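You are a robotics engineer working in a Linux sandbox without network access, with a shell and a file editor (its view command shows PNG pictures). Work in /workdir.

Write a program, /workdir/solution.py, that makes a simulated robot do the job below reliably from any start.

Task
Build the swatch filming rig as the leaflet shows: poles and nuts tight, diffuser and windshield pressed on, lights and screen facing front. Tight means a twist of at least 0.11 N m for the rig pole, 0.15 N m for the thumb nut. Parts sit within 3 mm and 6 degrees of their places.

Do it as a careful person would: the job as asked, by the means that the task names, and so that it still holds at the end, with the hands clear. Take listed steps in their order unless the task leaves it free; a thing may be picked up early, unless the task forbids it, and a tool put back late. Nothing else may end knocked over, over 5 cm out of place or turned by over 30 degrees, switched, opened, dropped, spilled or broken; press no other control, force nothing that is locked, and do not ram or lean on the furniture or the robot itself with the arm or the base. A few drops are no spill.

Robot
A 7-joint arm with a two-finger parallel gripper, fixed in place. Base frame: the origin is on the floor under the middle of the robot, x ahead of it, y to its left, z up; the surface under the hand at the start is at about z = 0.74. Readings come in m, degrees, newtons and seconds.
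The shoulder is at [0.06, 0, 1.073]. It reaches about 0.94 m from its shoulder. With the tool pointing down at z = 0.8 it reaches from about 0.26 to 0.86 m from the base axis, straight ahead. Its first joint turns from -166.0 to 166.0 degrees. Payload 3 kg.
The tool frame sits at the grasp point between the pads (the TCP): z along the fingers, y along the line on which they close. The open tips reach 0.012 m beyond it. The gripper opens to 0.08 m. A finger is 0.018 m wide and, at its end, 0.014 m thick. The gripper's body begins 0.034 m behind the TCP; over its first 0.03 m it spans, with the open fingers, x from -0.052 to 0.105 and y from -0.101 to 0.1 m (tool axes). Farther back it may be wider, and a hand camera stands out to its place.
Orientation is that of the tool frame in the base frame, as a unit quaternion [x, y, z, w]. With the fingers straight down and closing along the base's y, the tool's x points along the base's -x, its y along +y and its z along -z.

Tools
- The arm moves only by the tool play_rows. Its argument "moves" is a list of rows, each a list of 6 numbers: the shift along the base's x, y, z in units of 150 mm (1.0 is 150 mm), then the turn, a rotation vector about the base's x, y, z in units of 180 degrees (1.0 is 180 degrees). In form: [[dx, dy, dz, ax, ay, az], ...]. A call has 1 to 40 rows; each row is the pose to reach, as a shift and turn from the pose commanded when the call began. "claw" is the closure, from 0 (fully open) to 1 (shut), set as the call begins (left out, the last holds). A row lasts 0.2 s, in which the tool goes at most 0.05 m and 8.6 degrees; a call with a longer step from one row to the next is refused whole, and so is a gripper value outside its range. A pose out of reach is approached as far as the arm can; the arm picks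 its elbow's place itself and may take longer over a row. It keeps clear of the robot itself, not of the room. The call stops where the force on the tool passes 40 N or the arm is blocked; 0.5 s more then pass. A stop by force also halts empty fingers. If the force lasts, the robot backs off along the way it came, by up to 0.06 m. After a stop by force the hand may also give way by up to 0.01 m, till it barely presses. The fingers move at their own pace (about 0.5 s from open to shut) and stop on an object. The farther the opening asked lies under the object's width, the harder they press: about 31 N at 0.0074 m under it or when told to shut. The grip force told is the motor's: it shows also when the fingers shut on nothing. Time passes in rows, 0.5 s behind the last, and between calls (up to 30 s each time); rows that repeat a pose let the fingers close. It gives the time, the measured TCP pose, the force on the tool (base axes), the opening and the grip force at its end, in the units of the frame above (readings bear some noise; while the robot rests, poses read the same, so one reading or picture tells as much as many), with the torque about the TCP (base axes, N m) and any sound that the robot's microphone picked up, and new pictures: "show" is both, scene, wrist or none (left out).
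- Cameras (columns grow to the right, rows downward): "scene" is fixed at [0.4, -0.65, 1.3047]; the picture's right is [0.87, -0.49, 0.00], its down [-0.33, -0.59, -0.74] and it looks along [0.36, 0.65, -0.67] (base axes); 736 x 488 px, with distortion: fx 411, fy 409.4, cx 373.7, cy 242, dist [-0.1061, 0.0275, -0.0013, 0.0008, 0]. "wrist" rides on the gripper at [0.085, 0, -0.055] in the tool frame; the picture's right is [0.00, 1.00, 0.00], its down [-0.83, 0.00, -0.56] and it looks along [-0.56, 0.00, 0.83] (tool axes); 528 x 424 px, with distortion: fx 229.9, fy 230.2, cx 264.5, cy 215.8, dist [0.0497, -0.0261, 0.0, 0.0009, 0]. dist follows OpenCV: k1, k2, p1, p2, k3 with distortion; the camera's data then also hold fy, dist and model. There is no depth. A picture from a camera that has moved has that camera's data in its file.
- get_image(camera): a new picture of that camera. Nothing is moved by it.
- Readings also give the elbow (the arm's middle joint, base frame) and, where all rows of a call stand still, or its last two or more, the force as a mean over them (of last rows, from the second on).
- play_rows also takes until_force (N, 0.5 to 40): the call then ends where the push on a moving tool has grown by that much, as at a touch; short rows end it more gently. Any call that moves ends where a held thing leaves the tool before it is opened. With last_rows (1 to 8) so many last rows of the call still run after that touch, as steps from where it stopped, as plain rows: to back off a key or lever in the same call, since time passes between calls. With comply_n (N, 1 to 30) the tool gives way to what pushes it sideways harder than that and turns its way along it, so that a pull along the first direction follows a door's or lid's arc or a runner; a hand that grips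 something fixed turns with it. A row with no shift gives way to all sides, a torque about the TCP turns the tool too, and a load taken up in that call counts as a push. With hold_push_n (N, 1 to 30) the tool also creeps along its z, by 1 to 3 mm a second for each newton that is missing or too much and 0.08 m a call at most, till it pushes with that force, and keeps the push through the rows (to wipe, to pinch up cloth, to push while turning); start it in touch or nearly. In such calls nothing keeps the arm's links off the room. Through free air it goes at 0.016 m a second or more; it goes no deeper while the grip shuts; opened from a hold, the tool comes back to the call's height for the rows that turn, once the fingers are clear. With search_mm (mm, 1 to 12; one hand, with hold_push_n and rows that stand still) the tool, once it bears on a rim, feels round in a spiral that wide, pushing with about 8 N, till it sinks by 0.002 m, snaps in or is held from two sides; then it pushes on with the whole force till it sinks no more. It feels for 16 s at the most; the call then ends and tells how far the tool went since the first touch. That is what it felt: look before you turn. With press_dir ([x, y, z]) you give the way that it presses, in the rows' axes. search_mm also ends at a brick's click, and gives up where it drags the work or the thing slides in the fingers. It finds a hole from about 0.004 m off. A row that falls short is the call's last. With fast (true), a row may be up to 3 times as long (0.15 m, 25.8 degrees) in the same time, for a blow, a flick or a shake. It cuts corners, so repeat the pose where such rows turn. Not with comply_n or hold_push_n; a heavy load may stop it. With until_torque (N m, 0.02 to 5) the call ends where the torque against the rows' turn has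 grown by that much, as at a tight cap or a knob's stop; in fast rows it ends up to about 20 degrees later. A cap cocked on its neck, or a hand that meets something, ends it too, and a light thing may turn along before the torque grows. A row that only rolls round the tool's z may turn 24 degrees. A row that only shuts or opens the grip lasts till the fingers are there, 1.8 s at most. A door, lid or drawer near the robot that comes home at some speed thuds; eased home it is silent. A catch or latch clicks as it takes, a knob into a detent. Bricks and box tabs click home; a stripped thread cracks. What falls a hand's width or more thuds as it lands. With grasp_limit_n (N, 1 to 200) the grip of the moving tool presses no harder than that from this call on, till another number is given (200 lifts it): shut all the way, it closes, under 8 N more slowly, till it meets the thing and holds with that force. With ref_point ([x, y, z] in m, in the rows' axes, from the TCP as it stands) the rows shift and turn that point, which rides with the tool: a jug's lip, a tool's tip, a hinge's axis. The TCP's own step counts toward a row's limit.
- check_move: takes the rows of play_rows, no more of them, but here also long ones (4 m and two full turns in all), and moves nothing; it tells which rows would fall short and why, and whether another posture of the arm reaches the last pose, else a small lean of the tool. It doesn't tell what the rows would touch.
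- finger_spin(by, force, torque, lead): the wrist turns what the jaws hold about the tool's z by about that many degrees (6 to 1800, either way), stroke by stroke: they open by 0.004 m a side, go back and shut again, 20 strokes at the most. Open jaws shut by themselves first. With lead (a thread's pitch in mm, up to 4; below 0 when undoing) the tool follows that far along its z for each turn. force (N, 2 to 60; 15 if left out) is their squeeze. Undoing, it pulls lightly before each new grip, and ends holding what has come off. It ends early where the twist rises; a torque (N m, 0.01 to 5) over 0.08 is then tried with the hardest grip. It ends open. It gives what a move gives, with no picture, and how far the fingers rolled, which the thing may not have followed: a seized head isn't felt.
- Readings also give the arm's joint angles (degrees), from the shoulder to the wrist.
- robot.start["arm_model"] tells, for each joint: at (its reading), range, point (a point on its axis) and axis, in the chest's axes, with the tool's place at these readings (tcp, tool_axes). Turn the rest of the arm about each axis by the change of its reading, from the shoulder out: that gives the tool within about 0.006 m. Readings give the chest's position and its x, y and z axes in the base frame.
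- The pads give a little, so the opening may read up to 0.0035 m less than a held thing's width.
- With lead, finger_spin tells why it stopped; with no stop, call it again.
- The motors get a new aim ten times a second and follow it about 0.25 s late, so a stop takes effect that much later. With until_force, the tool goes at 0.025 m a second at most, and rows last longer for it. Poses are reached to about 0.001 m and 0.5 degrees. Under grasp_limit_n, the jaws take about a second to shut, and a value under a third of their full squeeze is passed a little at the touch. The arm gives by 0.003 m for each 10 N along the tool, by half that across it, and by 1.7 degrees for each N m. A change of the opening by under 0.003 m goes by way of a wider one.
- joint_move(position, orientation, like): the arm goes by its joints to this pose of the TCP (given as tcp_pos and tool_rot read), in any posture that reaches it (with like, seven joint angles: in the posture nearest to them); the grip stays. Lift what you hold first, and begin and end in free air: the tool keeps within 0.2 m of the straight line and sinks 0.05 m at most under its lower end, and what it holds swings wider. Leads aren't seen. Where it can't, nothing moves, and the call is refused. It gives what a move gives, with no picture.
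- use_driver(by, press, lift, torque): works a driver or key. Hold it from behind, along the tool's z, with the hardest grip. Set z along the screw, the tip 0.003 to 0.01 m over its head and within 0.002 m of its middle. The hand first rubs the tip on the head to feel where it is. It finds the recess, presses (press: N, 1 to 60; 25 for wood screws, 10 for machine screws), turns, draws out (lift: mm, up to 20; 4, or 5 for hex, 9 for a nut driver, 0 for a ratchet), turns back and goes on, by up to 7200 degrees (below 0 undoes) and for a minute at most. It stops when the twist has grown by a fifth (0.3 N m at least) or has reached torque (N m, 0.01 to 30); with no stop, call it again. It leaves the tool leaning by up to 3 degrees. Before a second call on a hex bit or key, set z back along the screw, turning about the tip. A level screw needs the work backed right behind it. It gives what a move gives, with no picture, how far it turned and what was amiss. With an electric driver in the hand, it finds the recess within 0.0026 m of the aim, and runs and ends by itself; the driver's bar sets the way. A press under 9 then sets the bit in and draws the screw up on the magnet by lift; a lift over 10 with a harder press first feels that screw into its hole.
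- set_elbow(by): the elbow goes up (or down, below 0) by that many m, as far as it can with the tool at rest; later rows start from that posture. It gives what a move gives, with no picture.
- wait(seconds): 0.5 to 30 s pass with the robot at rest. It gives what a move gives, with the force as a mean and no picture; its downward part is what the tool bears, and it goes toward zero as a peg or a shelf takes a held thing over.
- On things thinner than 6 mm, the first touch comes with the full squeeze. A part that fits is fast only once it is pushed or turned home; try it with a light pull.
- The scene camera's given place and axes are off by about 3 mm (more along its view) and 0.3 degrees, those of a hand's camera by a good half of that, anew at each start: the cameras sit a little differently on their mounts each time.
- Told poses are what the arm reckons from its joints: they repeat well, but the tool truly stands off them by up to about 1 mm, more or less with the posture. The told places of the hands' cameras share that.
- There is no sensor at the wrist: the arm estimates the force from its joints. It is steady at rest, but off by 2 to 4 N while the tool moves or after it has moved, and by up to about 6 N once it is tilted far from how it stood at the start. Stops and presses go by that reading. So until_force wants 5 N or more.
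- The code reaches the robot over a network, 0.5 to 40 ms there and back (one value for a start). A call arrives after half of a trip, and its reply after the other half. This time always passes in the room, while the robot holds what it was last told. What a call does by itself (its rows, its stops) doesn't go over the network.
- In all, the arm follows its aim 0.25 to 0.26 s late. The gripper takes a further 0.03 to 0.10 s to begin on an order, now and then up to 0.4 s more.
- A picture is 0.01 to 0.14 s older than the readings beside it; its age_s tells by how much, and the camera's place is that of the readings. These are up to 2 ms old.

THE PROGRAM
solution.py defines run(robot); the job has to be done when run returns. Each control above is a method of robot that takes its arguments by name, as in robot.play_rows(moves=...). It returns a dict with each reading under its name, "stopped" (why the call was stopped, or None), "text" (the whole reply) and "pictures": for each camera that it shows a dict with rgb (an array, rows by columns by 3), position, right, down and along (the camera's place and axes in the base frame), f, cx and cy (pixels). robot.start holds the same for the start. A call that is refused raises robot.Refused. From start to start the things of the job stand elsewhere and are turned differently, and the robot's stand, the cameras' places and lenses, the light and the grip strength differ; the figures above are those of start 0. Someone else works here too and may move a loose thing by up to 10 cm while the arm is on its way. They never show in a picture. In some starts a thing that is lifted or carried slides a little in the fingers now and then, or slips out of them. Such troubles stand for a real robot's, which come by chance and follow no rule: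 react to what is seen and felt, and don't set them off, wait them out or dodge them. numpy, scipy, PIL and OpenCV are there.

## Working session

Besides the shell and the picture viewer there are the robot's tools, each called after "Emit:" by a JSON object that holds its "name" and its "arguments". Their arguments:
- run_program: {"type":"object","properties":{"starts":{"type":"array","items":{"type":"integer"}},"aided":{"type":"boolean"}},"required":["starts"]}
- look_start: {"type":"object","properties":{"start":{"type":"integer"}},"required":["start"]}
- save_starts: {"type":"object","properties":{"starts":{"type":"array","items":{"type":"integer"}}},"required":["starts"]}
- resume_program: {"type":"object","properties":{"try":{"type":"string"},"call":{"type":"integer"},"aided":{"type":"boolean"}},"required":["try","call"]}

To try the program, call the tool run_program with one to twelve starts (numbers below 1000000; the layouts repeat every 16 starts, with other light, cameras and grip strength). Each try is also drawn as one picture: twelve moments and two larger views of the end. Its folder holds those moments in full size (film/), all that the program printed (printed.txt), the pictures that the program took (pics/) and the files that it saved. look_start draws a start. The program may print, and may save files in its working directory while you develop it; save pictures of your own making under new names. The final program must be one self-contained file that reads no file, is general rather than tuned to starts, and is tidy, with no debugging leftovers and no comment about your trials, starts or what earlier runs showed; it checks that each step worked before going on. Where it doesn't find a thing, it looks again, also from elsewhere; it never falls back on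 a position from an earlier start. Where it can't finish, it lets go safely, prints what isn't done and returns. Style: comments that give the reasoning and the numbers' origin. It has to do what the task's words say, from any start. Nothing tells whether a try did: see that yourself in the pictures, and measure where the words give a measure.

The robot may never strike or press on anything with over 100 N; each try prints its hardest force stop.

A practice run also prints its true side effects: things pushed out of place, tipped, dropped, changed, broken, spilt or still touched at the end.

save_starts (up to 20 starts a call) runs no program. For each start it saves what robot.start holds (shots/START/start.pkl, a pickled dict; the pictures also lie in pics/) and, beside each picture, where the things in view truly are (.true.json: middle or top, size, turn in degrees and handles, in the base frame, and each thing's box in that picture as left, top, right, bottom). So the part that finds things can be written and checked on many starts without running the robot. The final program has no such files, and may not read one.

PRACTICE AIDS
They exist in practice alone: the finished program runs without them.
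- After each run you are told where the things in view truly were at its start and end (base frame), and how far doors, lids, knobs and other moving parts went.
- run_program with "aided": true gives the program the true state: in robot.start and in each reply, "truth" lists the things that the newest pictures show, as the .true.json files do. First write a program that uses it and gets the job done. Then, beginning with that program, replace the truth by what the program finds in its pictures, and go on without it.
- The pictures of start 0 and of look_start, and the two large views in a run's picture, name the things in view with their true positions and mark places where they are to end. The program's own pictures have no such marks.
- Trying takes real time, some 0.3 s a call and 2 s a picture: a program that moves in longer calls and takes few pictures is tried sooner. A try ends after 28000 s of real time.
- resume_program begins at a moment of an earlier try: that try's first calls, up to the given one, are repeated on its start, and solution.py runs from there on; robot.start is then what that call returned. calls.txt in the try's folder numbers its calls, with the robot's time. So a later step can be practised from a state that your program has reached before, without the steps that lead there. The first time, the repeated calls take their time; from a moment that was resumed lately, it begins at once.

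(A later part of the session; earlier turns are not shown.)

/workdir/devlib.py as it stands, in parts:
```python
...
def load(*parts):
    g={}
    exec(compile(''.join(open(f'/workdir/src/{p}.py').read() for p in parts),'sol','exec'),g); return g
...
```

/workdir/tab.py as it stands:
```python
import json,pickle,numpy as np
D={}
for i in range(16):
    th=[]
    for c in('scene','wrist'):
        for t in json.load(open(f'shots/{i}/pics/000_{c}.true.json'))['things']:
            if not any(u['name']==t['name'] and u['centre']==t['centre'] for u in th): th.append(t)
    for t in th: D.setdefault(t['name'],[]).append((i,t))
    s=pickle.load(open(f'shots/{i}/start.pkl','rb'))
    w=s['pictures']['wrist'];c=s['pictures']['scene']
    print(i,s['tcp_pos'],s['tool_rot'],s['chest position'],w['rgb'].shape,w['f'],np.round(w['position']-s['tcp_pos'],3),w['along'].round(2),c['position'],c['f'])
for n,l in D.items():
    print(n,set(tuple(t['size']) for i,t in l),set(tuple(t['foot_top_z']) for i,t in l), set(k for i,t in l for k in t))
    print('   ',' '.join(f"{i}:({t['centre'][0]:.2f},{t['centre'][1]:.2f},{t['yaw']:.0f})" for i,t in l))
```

```bash
cd /workdir && python3 tab.py; ls start0/pics runs; cat start0/pics/000_scene.json | head -50
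```

```text
0 [0.3718, -0.2228, 1.0657] [0.0, 1.0, 0.0, 0.0] [-0.0, -0.0001, 1.0731] (424, 528, 3) 229.9 [-0.085 -0.001  0.055] [ 0.56 -0.   -0.83] [ 0.4    -0.65    1.3047] 411.0
1 [0.4773, 0.0884, 0.9953] [0.0, 1.0, 0.0, 0.0] [-0.0002, 0.0001, 1.0732] (424, 528, 3) 229.9 [-0.086 -0.001  0.055] [ 0.56 -0.   -0.83] [ 0.22   -0.5     1.3046] 329.5
2 [0.3528, 0.4045, 1.0279] [0.0, 1.0, 0.0, -0.001] [0.0, 0.0001, 1.0732] (424, 528, 3) 229.9 [-0.084  0.001  0.055] [ 0.56 -0.   -0.83] [ 0.22   -0.5     1.4647] 364.0
3 [0.3539, -0.2855, 1.0705] [-0.001, 1.0, 0.0, -0.001] [0.0001, -0.0, 1.073] (424, 528, 3) 229.9 [-0.085 -0.001  0.055] [ 0.56  0.   -0.83] [ 0.05   -0.5     1.3047] 322.0
4 [0.4476, 0.0038, 1.076] [0.0, 1.0, 0.001, -0.001] [-0.0, 0.0, 1.0731] (424, 528, 3) 229.9 [-0.086 -0.001  0.054] [ 0.56 -0.   -0.83] [ 0.4    -0.65    1.4651] 379.6
5 [0.4622, -0.0017, 1.0444] [0.0, 1.0, 0.0, -0.001] [-0.0, 0.0001, 1.0731] (424, 528, 3) 229.9 [-0.085  0.001  0.055] [ 0.56  0.   -0.83] [0.05   0.5    1.4652] 297.6
6 [0.4012, -0.319, 1.0188] [0.0, 1.0, 0.0, 0.0] [-0.0001, -0.0001, 1.073] (424, 528, 3) 229.9 [-0.085  0.001  0.055] [ 0.56 -0.   -0.83] [ 0.05   -0.65    1.3046] 380.6
7 [0.4926, 0.2584, 0.9877] [0.0, 1.0, 0.0, 0.0] [-0.0001, -0.0, 1.0731] (424, 528, 3) 229.9 [-0.085 -0.001  0.055] [ 0.56  0.   -0.83] [0.4    0.65   1.4647] 346.5
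8 [0.5388, -0.0229, 1.0215] [-0.001, 1.0, 0.0, 0.0] [-0.0001, -0.0001, 1.0731] (424, 528, 3) 229.9 [-0.086 -0.001  0.054] [ 0.56  0.   -0.83] [ 0.05   -0.5     1.4646] 403.1
9 [0.4254, -0.0882, 1.0316] [0.0, 1.0, 0.0, 0.0] [0.0, -0.0002, 1.0731] (424, 528, 3) 229.9 [-0.086 -0.     0.055] [ 0.56 -0.   -0.83] [ 0.05   -0.5     1.3047] 374.8
10 [0.3788, 0.0388, 1.0851] [0.0, 1.0, 0.0, 0.0] [0.0, 0.0, 1.073] (424, 528, 3) 229.9 [-0.086 -0.     0.055] [ 0.56  0.   -0.83] [ 0.05   -0.65    1.4646] 431.8
11 [0.3928, 0.1187, 1.0489] [0.001, 1.0, 0.0, 0.0] [-0.0, -0.0001, 1.073] (424, 528, 3) 229.9 [-0.084 -0.001  0.055] [ 0.56  0.   -0.83] [ 0.4    -0.65    1.4647] 343.3
12 [0.5132, 0.0198, 1.0328] [0.0, 1.0, 0.0, 0.0] [0.0002, -0.0002, 1.0732] (424, 528, 3) 229.9 [-0.086  0.     0.054] [ 0.56  0.   -0.83] [0.22   0.65   1.3051] 283.9
13 [0.1865, -0.3847, 1.0324] [-0.001, 1.0, 0.0, 0.0] [0.0002, 0.0001, 1.0731] (424, 528, 3) 229.9 [-0.084  0.001  0.055] [ 0.56  0.   -0.83] [ 0.4    -0.65    1.3046] 331.4
14 [0.3022, -0.3578, 1.0328] [0.0, 1.0, 0.0, 0.0] [0.0, -0.0001, 1.073] (424, 528, 3) 229.9 [-0.084 -0.001  0.055] [ 0.56 -0.   -0.83] [ 0.4    -0.5     1.3047] 284.1
15 [0.3071, 0.41, 1.0039] [0.0, 1.0, 0.0, 0.0] [0.0, -0.0001, 1.0731] (424, 528, 3) 229.9 [-0.084 -0.     0.055] [ 0.56  0.   -0.83] [ 0.4    -0.5     1.4647] 415.1
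rig foot {(0.23, 0.12, 0.033)} {(0.74, 0.773)} {'size', 'yaw', 'box', 'tilt', 'name', 'centre', 'foot_top_z'}
    0:(0.48,0.00,160) 1:(0.60,-0.08,-89) 2:(0.50,0.35,49) 3:(0.43,-0.12,9) 4:(0.47,0.15,-19) 5:(0.46,0.37,80) 6:(0.63,-0.06,-93) 7:(0.45,0.38,82) 8:(0.61,-0.04,-84) 9:(0.58,0.38,-48) 10:(0.51,0.38,120) 11:(0.59,0.00,-77) 12:(0.62,0.49,-48) 13:(0.54,-0.21,156) 14:(0.46,-0.20,-123) 15:(0.43,0.36,-107)
cross bar {(0.22, 0.026, 0.016)} {(0.74, 0.756)} {'size', 'yaw', 'box', 'tilt', 'name', 'centre', 'foot_top_z'}
    0:(0.73,-0.02,-115) 1:(0.73,-0.12,-86) 2:(0.65,0.53,113) 3:(0.70,-0.12,-97) 4:(0.54,0.43,-154) 5:(0.57,0.49,-44) 6:(0.74,-0.07,-96) 7:(0.62,0.50,-59) 8:(0.73,-0.04,94) 9:(0.67,0.47,-42) 10:(0.62,0.49,-37) 11:(0.74,0.02,-98) 12:(0.45,0.26,141) 13:(0.72,-0.23,-90) 14:(0.78,-0.19,-93) 15:(0.55,0.47,-44)
ring light {(0.124, 0.209, 0.019)} {(0.74, 0.759)} {'size', 'yaw', 'box', 'tilt', 'name', 'centre', 'foot_top_z'}
    0:(0.63,0.20,-91) 1:(0.67,0.12,-90) 2:(0.46,0.65,-48) 3:(0.66,0.10,-92) 4:(0.46,0.56,-37) 5:(0.41,0.62,-45) 6:(0.69,0.18,-94) 7:(0.42,0.64,-45) 8:(0.67,0.17,-90) 9:(0.47,0.57,-40) 10:(0.45,0.61,-45) 11:(0.67,0.21,-90) 12:(0.42,0.59,-45) 13:(0.67,0.01,-90) 14:(0.69,0.02,-87) 15:(0.39,0.62,-45)
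microphone {(0.021, 0.021, 0.068)} {(0.74, 0.808), (0.736, 0.765)} {'size', 'yaw', 'box', 'tilt', 'name', 'centre', 'foot_top_z'}
    0:(0.48,-0.27,20) 1:(0.53,-0.49,-82) 2:(0.37,0.42,117) 3:(0.81,-0.31,-13) 4:(0.77,0.35,130) 5:(0.64,0.49,98) 6:(0.50,-0.28,-3) 7:(0.61,0.29,-46) 8:(0.49,-0.09,-40) 9:(0.41,0.27,116) 10:(0.38,0.32,-62) 11:(0.44,0.05,121) 12:(0.50,0.33,-16) 13:(0.37,-0.27,-168) 14:(0.66,-0.19,-147) 15:(0.56,0.19,176)
fill light {(0.046, 0.03, 0.07)} {(0.746, 0.816)} {'size', 'yaw', 'box', 'tilt', 'name', 'centre', 'foot_top_z'}
    0:(0.62,-0.21,-90) 1:(0.63,-0.30,-90) 2:(0.69,0.30,-46) 3:(0.61,-0.27,-106) 4:(0.70,0.27,-62) 5:(0.69,0.29,-41) 6:(0.62,-0.30,-120) 7:(0.69,0.30,-40) 8:(0.63,-0.28,-92) 9:(0.75,0.24,-38) 10:(0.70,0.24,-38) 11:(0.61,-0.24,-100) 12:(0.71,0.26,-47) 13:(0.65,-0.44,-85) 14:(0.65,-0.41,-77) 15:(0.66,0.29,-45)
colour filter {(0.038, 0.003, 0.05)} {(0.744, 0.794)} {'size', 'yaw', 'box', 'tilt', 'name', 'centre', 'foot_top_z'}
    0:(0.69,-0.21,-71) 1:(0.73,-0.29,-88) 2:(0.80,0.40,-16) 3:(0.73,-0.30,-75) 4:(0.72,0.42,-50) 5:(0.71,0.38,-33) 6:(0.72,-0.24,-97) 7:(0.72,0.38,-52) 8:(0.72,-0.23,-84) 9:(0.79,0.33,-21) 10:(0.77,0.40,-45) 11:(0.69,-0.20,-92) 12:(0.76,0.36,-31) 13:(0.72,-0.39,-91) 14:(0.74,-0.38,-93) 15:(0.66,0.47,-56)
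shutter remote {(0.03, 0.01, 0.05)} {(0.74, 0.79)} {'size', 'yaw', 'box', 'tilt', 'name', 'centre', 'foot_top_z'}
    0:(0.73,-0.47,7) 1:(0.78,-0.25,83) 2:(0.67,0.09,-7) 3:(0.68,-0.55,-6) 4:(0.60,0.34,-56) 5:(0.86,0.22,-151) 6:(0.45,-0.04,-118) 7:(0.89,0.23,178) 8:(0.83,-0.36,111) 9:(0.77,0.04,-163) 10:(0.82,0.32,-4) 11:(0.66,-0.31,84) 12:(0.80,0.40,-176) 13:(0.77,-0.27,-12) 14:(0.69,-0.61,52) 15:(0.80,0.27,105)
battery pack {(0.06, 0.023, 0.034)} {(0.74, 0.774)} {'size', 'yaw', 'box', 'tilt', 'name', 'centre', 'foot_top_z'}
    0:(0.43,-0.34,45) 1:(0.72,-0.56,-176) 2:(0.82,0.10,-94) 3:(0.55,-0.55,-92) 4:(0.70,0.04,-75) 5:(0.56,0.08,30) 6:(0.45,-0.34,21) 7:(0.56,0.18,-55) 8:(0.52,-0.45,157) 9:(0.50,0.19,-75) 10:(0.81,0.03,57) 11:(0.84,-0.31,100) 12:(0.58,0.34,-38) 13:(0.56,-0.56,43) 14:(0.71,-0.27,66) 15:(0.79,0.07,163)
phone {(0.074, 0.009, 0.146)} {(0.746, 0.892)} {'size', 'yaw', 'box', 'tilt', 'name', 'centre', 'foot_top_z'}
    0:(0.80,-0.29,-84) 1:(0.75,-0.40,-89) 2:(0.90,0.34,-77) 3:(0.75,-0.41,-92) 4:(0.90,0.30,-67) 5:(0.79,0.31,-38) 6:(0.77,-0.35,-71) 7:(0.83,0.33,-49) 8:(0.72,-0.38,-79) 9:(0.93,0.27,-54) 10:(0.87,0.23,-57) 11:(0.73,-0.31,-90) 12:(0.87,0.25,-21) 13:(0.73,-0.49,-75) 14:(0.70,-0.51,-91) 15:(0.84,0.34,-68)
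rig pole {(0.022, 0.022, 0.099)} {(0.74, 0.839)} {'size', 'yaw', 'box', 'tilt', 'name', 'centre', 'foot_top_z'}
    0:(0.49,0.24,-57) 0:(0.62,0.30,-93) 1:(0.43,0.17,-68) 1:(0.52,0.27,-66) 2:(0.33,0.47,-6) 2:(0.24,0.62,-24) 3:(0.51,0.23,-59) 3:(0.49,0.17,-129) 4:(0.28,0.43,-30) 4:(0.30,0.69,-76) 5:(0.20,0.53,-81) 5:(0.20,0.69,-66) 6:(0.49,0.16,-77) 6:(0.52,0.28,-111) 7:(0.18,0.50,-11) 7:(0.29,0.52,-22) 8:(0.53,0.19,-99) 8:(0.46,0.23,-59) 9:(0.26,0.50,-78) 9:(0.33,0.44,-75) 10:(0.36,0.49,-68) 10:(0.23,0.56,-49) 11:(0.42,0.28,-103) 11:(0.49,0.21,-104) 12:(0.29,0.54,-29) 12:(0.24,0.50,-75) 13:(0.60,0.10,-76) 13:(0.53,0.17,-120) 14:(0.47,0.03,-114) 14:(0.55,0.16,-104) 15:(0.29,0.54,-22) 15:(0.21,0.48,-39)
thumb nut {(0.026, 0.026, 0.015)} {(0.74, 0.755)} {'size', 'yaw', 'box', 'tilt', 'name', 'centre', 'foot_top_z'}
    0:(0.49,-0.17,-83) 0:(0.44,-0.16,-66) 1:(0.44,-0.26,-107) 1:(0.53,-0.24,-77) 2:(0.58,0.25,-70) 2:(0.52,0.21,-33) 3:(0.54,-0.29,-106) 3:(0.45,-0.32,-90) 4:(0.59,0.29,-68) 4:(0.61,0.23,92) 5:(0.58,0.25,-32) 5:(0.55,0.21,148) 6:(0.47,-0.21,-83) 6:(0.55,-0.32,-67) 7:(0.61,0.26,-34) 7:(0.66,0.23,-74) 8:(0.46,-0.16,119) 8:(0.55,-0.23,-116) 9:(0.56,0.16,-51) 9:(0.70,0.19,-65) 10:(0.52,0.17,-40) 10:(0.57,0.16,-42) 11:(0.46,-0.12,105) 11:(0.50,-0.22,-92) 12:(0.60,0.24,-34) 12:(0.64,0.14,-10) 13:(0.48,-0.39,-67) 13:(0.57,-0.38,-99) 14:(0.48,-0.38,-95) 14:(0.56,-0.46,-84) 15:(0.57,0.30,-172) 15:(0.50,0.23,-79)
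diffuser ring {(0.118, 0.118, 0.011)} {(0.74, 0.751)} {'size', 'yaw', 'box', 'tilt', 'name', 'centre', 'foot_top_z'}
    0:(0.80,0.38,-57) 1:(0.73,0.28,23) 2:(0.38,0.81,-110) 3:(0.69,0.27,17) 4:(0.20,0.56,-162) 5:(0.30,0.76,-136) 6:(0.70,0.38,-42) 7:(0.33,0.79,-7) 8:(0.65,0.33,-87) 9:(0.33,0.64,45) 10:(0.35,0.74,-26) 11:(0.61,0.40,64) 12:(0.22,0.66,173) 13:(0.40,0.03,13) 14:(0.76,0.19,-61) 15:(0.32,0.82,97)
foam windshield {(0.028, 0.028, 0.035)} {(0.74, 0.775)} {'size', 'yaw', 'box', 'tilt', 'name', 'centre', 'foot_top_z'}
    0:(0.64,-0.32,-106) 1:(0.67,-0.38,-133) 2:(0.64,0.21,-18) 3:(0.59,-0.41,-80) 4:(0.70,0.14,107) 5:(0.62,0.16,-38) 6:(0.58,-0.37,-1) 7:(0.72,0.20,-46) 8:(0.51,-0.34,69) 9:(0.82,0.18,-87) 10:(0.64,0.20,-52) 11:(0.55,-0.32,-139) 12:(0.69,0.11,-31) 13:(0.56,-0.49,-118) 14:(0.50,-0.48,-96) 15:(0.75,0.25,-65)
parts block {(0.11, 0.044, 0.018)} {(0.74, 0.758)} {'size', 'yaw', 'box', 'tilt', 'name', 'centre', 'foot_top_z'}
    0:(0.62,-0.18,-90) 2:(0.68,0.32,-46) 3:(0.62,-0.25,-106) 6:(0.63,-0.28,-120) 7:(0.67,0.32,-40) 8:(0.63,-0.25,-92) 12:(0.69,0.28,-47) 14:(0.64,-0.38,-77) 15:(0.65,0.31,-45)
runs:
002_start13
003_start0
004_start0
005_start1
006_start1
007_start1
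008_start1
009_start1
009_start17

start0/pics:
000_scene.json
000_scene.png
000_wrist.json
000_wrist.png
{"position": [0.4, -0.65, 1.3047], "right": [0.874, -0.486, 0.0], "down": [-0.3275, -0.5889, -0.7388], "along": [0.3591, 0.6457, -0.6739], "f": 411.0, "cx": 373.7, "cy": 242.0, "fy": 409.4, "dist": [-0.1061, 0.0275, -0.0013, 0.0008, 0], "model": "radial", "age_s": 0.034}
```

View /workdir/start0/pics/000_scene.png

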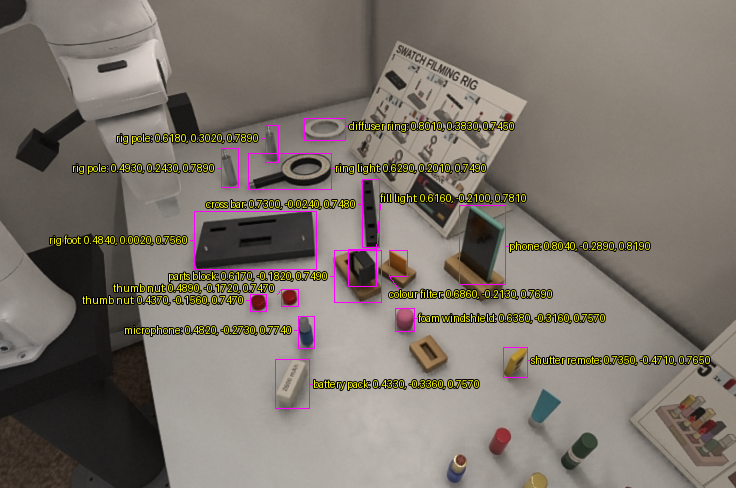

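View /workdir/start0/pics/000_wrist.png

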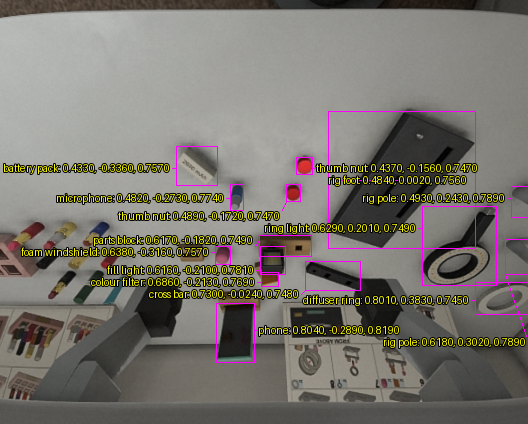

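```bash
cd /workdir && ls -t pics | head -40; cat runs/009_start1/printed.txt | cut -c1-220 | tail -60; python3 -c "
import pickle
s=pickle.load(open('shots/0/start.pkl','rb'))
print(s['arm_model']); print(s.keys())"
```

```text
a.png
b.png
lf2.png
lf1.png
lf0.png
wr1.png
wr0.png
sc3.png
sc2.png
sc1.png
sc0.png
fit ring [ 1.13 -1.34 -1.3  -0.    0.    0.04] [0.13 0.05 0.11 0.   0.   0.04]
grip ring t: 668.7 | p: [0.6238, 0.1111, 0.7523] | F: [0.6, -0.6, 9.1] | mean force: [-0.01, 0.61, 8.86] | moment: [-0.46, 0.65, 0.13] | gap: 0.0217 | gf: 27.3
over t: 676.4 | p: [0.6237, -0.0486, 0.9742] | F: [0.3, 1.6, -3.8] | moment: [0.27, 0.02, -0.6] | gap: 0.0217 | gf: 26.7 | out of reach, approached as far as the arm can: row 10 (row 10: joint 5 at its end (1 is at the s
   TRUE {'name': 'ring light', 'centre': [0.639, -0.049, 1.014], 'yaw': -89.0, 'tilt': 72, 'foot_top_z': [0.911, 1.117]}
[0. 0. 0. 0. 0. 0.]
set part-goal [25.18 39.   60.48] [ 0.2  17.77  0.2 ] t: 680.9 | p: [0.6237, -0.0488, 0.9738] | F: [0.4, 2.0, -4.2] | moment: [0.19, 0.06, -0.54] | gap: 0.0217 | gf: 26.7 | out of reach, approached as far as the arm can:
   TRUE {'name': 'cross bar', 'centre': [0.604, -0.075, 0.847], 'yaw': -77.0, 'tilt': 0, 'foot_top_z': [0.839, 0.855]}
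   TRUE {'name': 'ring light', 'centre': [0.639, -0.049, 1.014], 'yaw': -89.0, 'tilt': 72, 'foot_top_z': [0.911, 1.117]}
in part-goal [25.18 39.1  58.98] [ 0.2  17.77  0.2 ] t: 682.1 | p: [0.6237, -0.0487, 0.9723] | F: [0.6, 2.0, -5.2] | moment: [0.2, -0.09, -0.49] | gap: 0.0217 | gf: 26.8 | out of reach, approached as far as the arm can: 
   TRUE {'name': 'ring light', 'centre': [0.639, -0.049, 1.012], 'yaw': -89.0, 'tilt': 72, 'foot_top_z': [0.909, 1.115]}
search part-goal [25.16 38.81 55.98] [ 0.12 17.76  0.61] t: 694.7 | p: [0.6237, -0.0493, 0.9693] | F: [0.8, 3.1, -4.4] | mean force: [0.79, 2.97, -4.3] | moment: [0.0, -0.05, -0.52] | gap: 0.0217 | gf: 27.2 | out of reac
   TRUE {'name': 'rig foot', 'centre': [0.574, -0.083, 0.756], 'yaw': -77.0, 'tilt': 0, 'foot_top_z': [0.74, 0.773]}
   TRUE {'name': 'ring light', 'centre': [0.691, -0.023, 0.749], 'yaw': -138.0, 'tilt': 0, 'foot_top_z': [0.74, 0.759]}
diffuser ring moved [0. 0. 0.] Wed Dec 23 15:15:25 2026 706.1
fit diff [ 0.66 -0.84  0.69 -0.    0.   -0.06] [0.04 0.05 0.06 0.   0.   3.  ]
grip diff t: 717.0 | p: [0.7287, 0.23, 0.7539] | F: [-0.3, -0.5, -1.6] | mean force: [-0.51, -0.38, -1.48] | moment: [0.15, 0.28, -0.03] | gap: 0.0181 | gf: 26.6
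ring fit [ 0.85  0.09  0.48 -0.12 -1.15  0.99]
near part-goal [-39.89 193.3    4.39] [ 0.05 16.42 -2.48] t: 727.7 | p: [0.5632, 0.0581, 0.9983] | F: [0.0, 1.2, -3.9] | moment: [-0.04, -0.23, -0.27] | gap: 0.0181 | gf: 27.4 | out of reach, approached as far as the arm
   TRUE {'name': 'ring light', 'centre': [0.691, -0.023, 0.749], 'yaw': -138.0, 'tilt': 0, 'foot_top_z': [0.74, 0.759]}
   TRUE {'name': 'diffuser ring', 'centre': [0.572, 0.107, 0.996], 'yaw': 57.0, 'tilt': 75, 'foot_top_z': [0.92, 1.072]}
push part-goal [-38.77 193.21   3.03] [-0.03 16.42 -2.4 ] t: 728.7 | p: [0.5644, 0.058, 0.997] | F: [-0.5, 1.2, -4.5] | moment: [0.0, -0.41, -0.33] | gap: 0.0181 | gf: 27.1
push part-goal [-37.09 193.7    3.19] [ 0.05 16.42 -2.48] t: 729.6 | p: [0.566, 0.0585, 0.9971] | F: [0.0, 1.5, -4.3] | moment: [0.07, -0.37, -0.38] | gap: 0.0181 | gf: 27.2
   TRUE {'name': 'rig foot', 'centre': [0.574, -0.083, 0.756], 'yaw': -77.0, 'tilt': 0, 'foot_top_z': [0.74, 0.773]}
   TRUE {'name': 'ring light', 'centre': [0.691, -0.023, 0.749], 'yaw': -138.0, 'tilt': 0, 'foot_top_z': [0.74, 0.759]}
   TRUE {'name': 'diffuser ring', 'centre': [0.575, 0.108, 0.995], 'yaw': 57.0, 'tilt': 75, 'foot_top_z': [0.919, 1.071]}
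push part-goal [-37.09 193.6    3.19] [ 0.05 16.42 -2.48] t: 730.6 | p: [0.566, 0.0584, 0.9971] | F: [0.1, 1.6, -4.5] | moment: [0.09, -0.4, -0.38] | gap: 0.0181 | gf: 26.4
push part-goal [-36.09 194.1    3.09] [ 0.05 16.42 -2.48] t: 731.6 | p: [0.567, 0.0589, 0.997] | F: [0.8, 1.5, -4.1] | moment: [0.1, -0.34, -0.34] | gap: 0.0181 | gf: 26.8
   TRUE {'name': 'rig foot', 'centre': [0.574, -0.083, 0.756], 'yaw': -77.0, 'tilt': 0, 'foot_top_z': [0.74, 0.773]}
   TRUE {'name': 'ring light', 'centre': [0.691, -0.023, 0.749], 'yaw': -138.0, 'tilt': 0, 'foot_top_z': [0.74, 0.759]}
   TRUE {'name': 'diffuser ring', 'centre': [0.576, 0.108, 0.995], 'yaw': 57.0, 'tilt': 75, 'foot_top_z': [0.919, 1.071]}
push part-goal [-35.19 193.7    1.99] [ 0.05 16.42 -2.48] t: 732.5 | p: [0.5679, 0.0585, 0.9959] | F: [1.0, 1.3, -4.1] | moment: [0.12, -0.34, -0.34] | gap: 0.0181 | gf: 26.3
push part-goal [-33.59 194.     2.19] [ 0.05 16.42 -2.48] t: 733.5 | p: [0.5695, 0.0588, 0.9961] | F: [0.9, 1.6, -4.0] | moment: [0.16, -0.37, -0.43] | gap: 0.0181 | gf: 27.0
   TRUE {'name': 'rig foot', 'centre': [0.574, -0.083, 0.756], 'yaw': -77.0, 'tilt': 0, 'foot_top_z': [0.74, 0.773]}
   TRUE {'name': 'ring light', 'centre': [0.691, -0.023, 0.749], 'yaw': -138.0, 'tilt': 0, 'foot_top_z': [0.74, 0.759]}
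   TRUE {'name': 'diffuser ring', 'centre': [0.578, 0.108, 0.994], 'yaw': 57.0, 'tilt': 75, 'foot_top_z': [0.918, 1.07]}
push part-goal [-32.79 193.5    1.99] [ 0.05 16.42 -2.48] t: 734.5 | p: [0.5703, 0.0583, 0.9959] | F: [0.5, 1.7, -4.3] | moment: [0.1, -0.38, -0.43] | gap: 0.0181 | gf: 27.0
push part-goal [-31.59 193.9    1.99] [ 0.05 16.42 -2.48] t: 735.4 | p: [0.5715, 0.0587, 0.9959] | F: [-0.1, 1.9, -4.1] | moment: [0.11, -0.4, -0.37] | gap: 0.0181 | gf: 26.4
   TRUE {'name': 'rig foot', 'centre': [0.574, -0.083, 0.756], 'yaw': -77.0, 'tilt': 0, 'foot_top_z': [0.74, 0.773]}
   TRUE {'name': 'ring light', 'centre': [0.691, -0.023, 0.749], 'yaw': -138.0, 'tilt': 0, 'foot_top_z': [0.74, 0.759]}
   TRUE {'name': 'diffuser ring', 'centre': [0.58, 0.108, 0.994], 'yaw': 57.0, 'tilt': 75, 'foot_top_z': [0.918, 1.07]}
push part-goal [-30.49 193.6    1.19] [ 0.05 16.42 -2.48] t: 736.4 | p: [0.5726, 0.0584, 0.9951] | F: [0.3, 1.5, -3.5] | moment: [0.22, -0.27, -0.4] | gap: 0.0181 | gf: 26.7
push part-goal [-29.29 193.7    1.19] [ 0.05 16.42 -2.48] t: 737.3 | p: [0.5738, 0.0585, 0.9951] | F: [-0.2, 1.0, -4.0] | moment: [0.28, -0.36, -0.44] | gap: 0.0181 | gf: 27.2
   TRUE {'name': 'rig foot', 'centre': [0.574, -0.083, 0.756], 'yaw': -77.0, 'tilt': 0, 'foot_top_z': [0.74, 0.773]}
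   TRUE {'name': 'ring light', 'centre': [0.691, -0.023, 0.749], 'yaw': -138.0, 'tilt': 0, 'foot_top_z': [0.74, 0.759]}
   TRUE {'name': 'diffuser ring', 'centre': [0.583, 0.108, 0.993], 'yaw': 57.0, 'tilt': 75, 'foot_top_z': [0.917, 1.068]}
push part-goal [-29.29 193.8    1.19] [ 0.05 16.42 -2.48] t: 738.3 | p: [0.5738, 0.0586, 0.9951] | F: [-0.2, 1.1, -3.8] | moment: [0.27, -0.34, -0.46] | gap: 0.0181 | gf: 27.1
push part-goal [-27.27 194.08   0.59] [-0.44 16.73 -2.49] t: 739.2 | p: [0.5759, 0.0589, 0.995] | F: [-1.1, 1.4, -4.1] | moment: [0.19, -0.28, -0.3] | gap: 0.0181 | gf: 26.3
   TRUE {'name': 'rig foot', 'centre': [0.574, -0.083, 0.756], 'yaw': -77.0, 'tilt': 0, 'foot_top_z': [0.74, 0.773]}
   TRUE {'name': 'ring light', 'centre': [0.691, -0.023, 0.749], 'yaw': -138.0, 'tilt': 0, 'foot_top_z': [0.74, 0.759]}
   TRUE {'name': 'diffuser ring', 'centre': [0.584, 0.108, 0.992], 'yaw': 57.0, 'tilt': 74, 'foot_top_z': [0.916, 1.068]}
push part-goal [-26.51 193.56  -0.69] [-0.52 16.73 -2.57] t: 740.2 | p: [0.5766, 0.0584, 0.9938] | F: [-0.8, 2.0, -3.2] | moment: [0.18, -0.15, -0.3] | gap: 0.0181 | gf: 26.5
push part-goal [-25.21 194.06  -0.89] [-0.52 16.73 -2.57] t: 741.9 | p: [0.5779, 0.0589, 0.9936] | F: [-0.3, 1.9, -3.6] | moment: [0.06, -0.29, -0.38] | gap: 0.0181 | gf: 26.7
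   TRUE {'name': 'rig foot', 'centre': [0.574, -0.083, 0.756], 'yaw': -77.0, 'tilt': 0, 'foot_top_z': [0.74, 0.773]}
   TRUE {'name': 'ring light', 'centre': [0.691, -0.023, 0.749], 'yaw': -138.0, 'tilt': 0, 'foot_top_z': [0.74, 0.759]}
   TRUE {'name': 'diffuser ring', 'centre': [0.587, 0.108, 0.991], 'yaw': 57.0, 'tilt': 74, 'foot_top_z': [0.915, 1.067]}
   TRUE {'name': 'rig foot', 'centre': [0.574, -0.083, 0.756], 'yaw': -77.0, 'tilt': 0, 'foot_top_z': [0.74, 0.773]}
   TRUE {'name': 'ring light', 'centre': [0.691, -0.023, 0.749], 'yaw': -138.0, 'tilt': 0, 'foot_top_z': [0.74, 0.759]}
   TRUE {'name': 'diffuser ring', 'centre': [0.541, 0.102, 0.983], 'yaw': 61.0, 'tilt': 74, 'foot_top_z': [0.902, 1.063]}
463.12110328674316
                                                                                                                                                                                                                            
{'at': [-17.83, -30.03, -16.61, 148.07, -9.37, 61.27, -27.79], 'range': [[-164.0, 164.0], [-99.0, 99.0], [-164.0, 164.0], [6.0, 174.0], [-164.0, 164.0], [-33.0, 179.0], [-209.0, 119.0]], 'point': [[0.06, 0.0, 0.0], [0.06, 0.0, 0.0], [-0.0905, 0.0484, 0.2736], [-0.0326, 0.005, 0.3132], [0.2937, -0.1819, 0.1997], [0.2937, -0.1819, 0.1997], [0.3715, -0.2229, 0.0927]], 'axis': [[0.0, 0.0, 1.0], [0.3062, 0.952, 0.0], [-0.4764, 0.1532, 0.8658], [0.529, 0.8365, 0.143], [0.7757, -0.4083, -0.4812], [0.4659, 0.8848, 0.0003], [-0.0004, 0.0005, -1.0]], 'slides': [False, False, False, False, False, False, False], 'tcp': [0.3715, -0.2228, -0.0073], 'tool_axes': [[-1.0, -0.0004, 0.0004], [-0.0004, 1.0, 0.0005], [-0.0004, 0.0005, -1.0]]}
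dict_keys(['stopped', 'text', 't', 'tcp_pos', 'tool_rot', 'wrist_force', 'moment', 'finger_gap', 'grip_force', 'joint angles', 'elbow', 'chest position', 'chest axes', 'pictures', 'arm_model'])
```

View /workdir/pics/lf2.png

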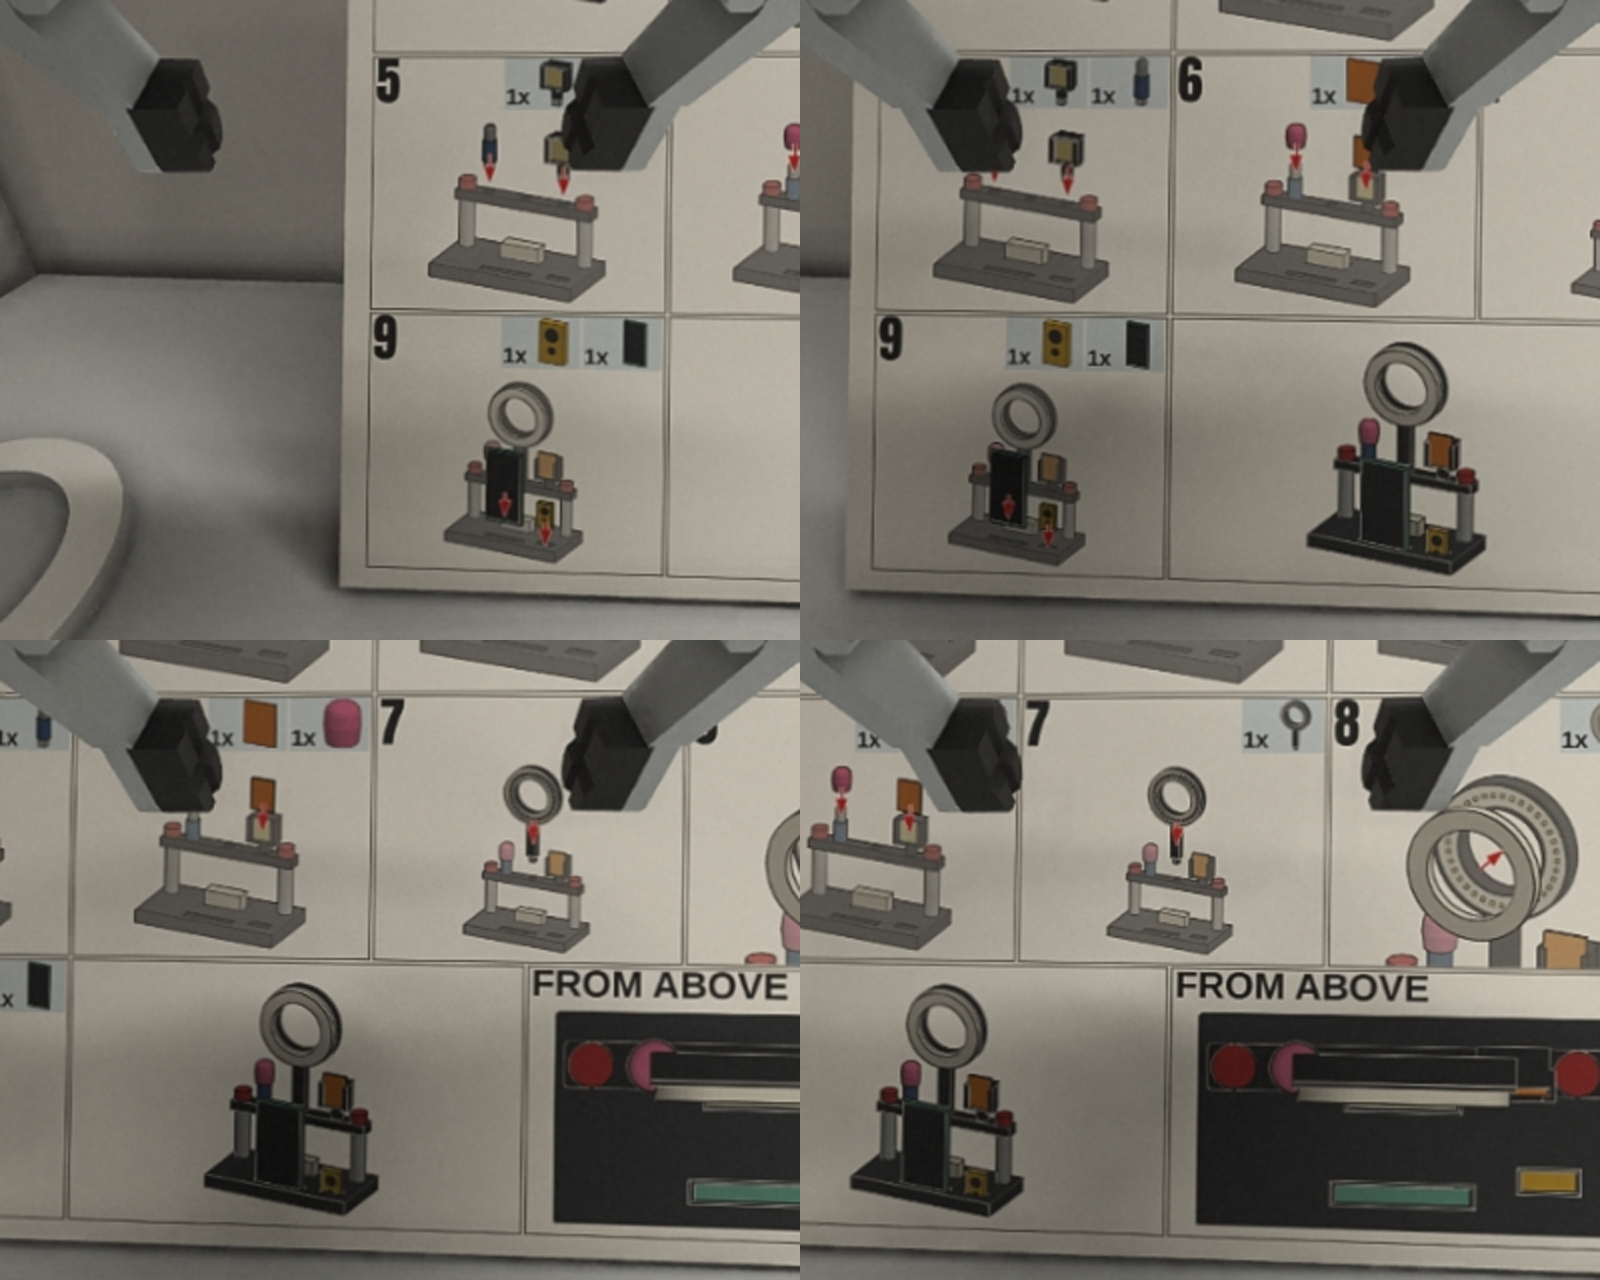

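```bash
cd /workdir && cat > t4.py <<'E'
import pickle,sys,numpy as np
def loadall(p):
    f=open(p,'rb');o=[]
    while 1:
        try:o.append(pickle.load(f))
        except EOFError:return o
if __name__=='__main__':
  for c in loadall('runs/009_start1/shots.pkl'):
    t=[t for t in c['truth'] if t['name']=='rig foot']
    print(c['tag'],np.round(c['tcp'],3),[(u['centre'],u['yaw']) for u in t])
E
python3 t4.py | tail -42
```

```text
nut at [ 0.439 -0.258  0.753] [([0.599, -0.084, 0.756], -89.0)]
nut shut [ 0.439 -0.258  0.754] [([0.599, -0.084, 0.756], -89.0)]
nut held [ 0.439 -0.258  0.784] [([0.599, -0.084, 0.756], -89.0)]
nut over [0.626 0.01  0.879] [([0.598, -0.084, 0.756], -89.0)]
nut [0.626 0.01  0.878] [([0.598, -0.084, 0.756], -89.0)]
fresh [ 0.497 -0.226  0.9  ] [([0.599, -0.084, 0.756], -90.0)]
nut [ 0.579 -0.243  0.804] [([0.599, -0.084, 0.756], -90.0)]
nut [ 0.534 -0.243  0.803] [([0.599, -0.084, 0.756], -90.0)]
nut at [ 0.534 -0.244  0.754] [([0.599, -0.084, 0.756], -90.0)]
nut shut [ 0.534 -0.244  0.754] [([0.599, -0.084, 0.756], -90.0)]
nut held [ 0.534 -0.244  0.784] [([0.599, -0.084, 0.756], -90.0)]
nut over [ 0.63  -0.181  0.879] [([0.599, -0.084, 0.756], -90.0)]
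nut [ 0.63  -0.18   0.875] [([0.599, -0.084, 0.756], -90.0)]
fresh [0.618 0.107 0.9  ] [([0.599, -0.084, 0.756], -90.0)]
ring [0.668 0.115 0.804] [([0.599, -0.084, 0.756], -90.0)]
ring [0.625 0.116 0.805] [([0.58, -0.082, 0.756], -81.0)]
ring at [0.623 0.114 0.752] [([0.574, -0.083, 0.756], -77.0)]
ring shut [0.624 0.111 0.752] [([0.574, -0.083, 0.756], -77.0)]
ring held [0.622 0.111 0.776] [([0.574, -0.083, 0.756], -77.0)]
ring over [ 0.624 -0.049  0.974] [([0.574, -0.083, 0.756], -77.0)]
ring over [ 0.624 -0.049  0.974] [([0.574, -0.083, 0.756], -77.0)]
 [ 0.624 -0.049  0.974] [([0.574, -0.083, 0.756], -77.0)]
 [ 0.624 -0.049  0.972] [([0.574, -0.083, 0.756], -77.0)]
ring in [ 0.576 -0.05   0.984] [([0.574, -0.083, 0.756], -77.0)]
ring up [ 0.546 -0.05   1.084] [([0.574, -0.083, 0.756], -77.0)]
fresh [0.678 0.262 0.899] [([0.574, -0.083, 0.756], -77.0)]
diff [0.773 0.232 0.803] [([0.574, -0.083, 0.756], -77.0)]
diff [0.727 0.232 0.802] [([0.574, -0.083, 0.756], -77.0)]
diff at [0.728 0.23  0.754] [([0.574, -0.083, 0.756], -77.0)]
diff shut [0.729 0.23  0.754] [([0.574, -0.083, 0.756], -77.0)]
diff held [0.728 0.23  0.784] [([0.574, -0.083, 0.756], -77.0)]
ring up [0.559 0.084 0.991] [([0.574, -0.083, 0.756], -77.0)]
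near [0.563 0.058 0.998] [([0.574, -0.083, 0.756], -77.0)]
push [0.566 0.058 0.997] [([0.574, -0.083, 0.756], -77.0)]
push [0.567 0.059 0.997] [([0.574, -0.083, 0.756], -77.0)]
push [0.57  0.059 0.996] [([0.574, -0.083, 0.756], -77.0)]
push [0.572 0.059 0.996] [([0.574, -0.083, 0.756], -77.0)]
push [0.574 0.058 0.995] [([0.574, -0.083, 0.756], -77.0)]
push [0.576 0.059 0.995] [([0.574, -0.083, 0.756], -77.0)]
push [0.578 0.059 0.994] [([0.574, -0.083, 0.756], -77.0)]
end [0.578 0.059 0.994] [([0.574, -0.083, 0.756], -77.0)]
end [0.53  0.06  1.007] [([0.574, -0.083, 0.756], -77.0)]
```

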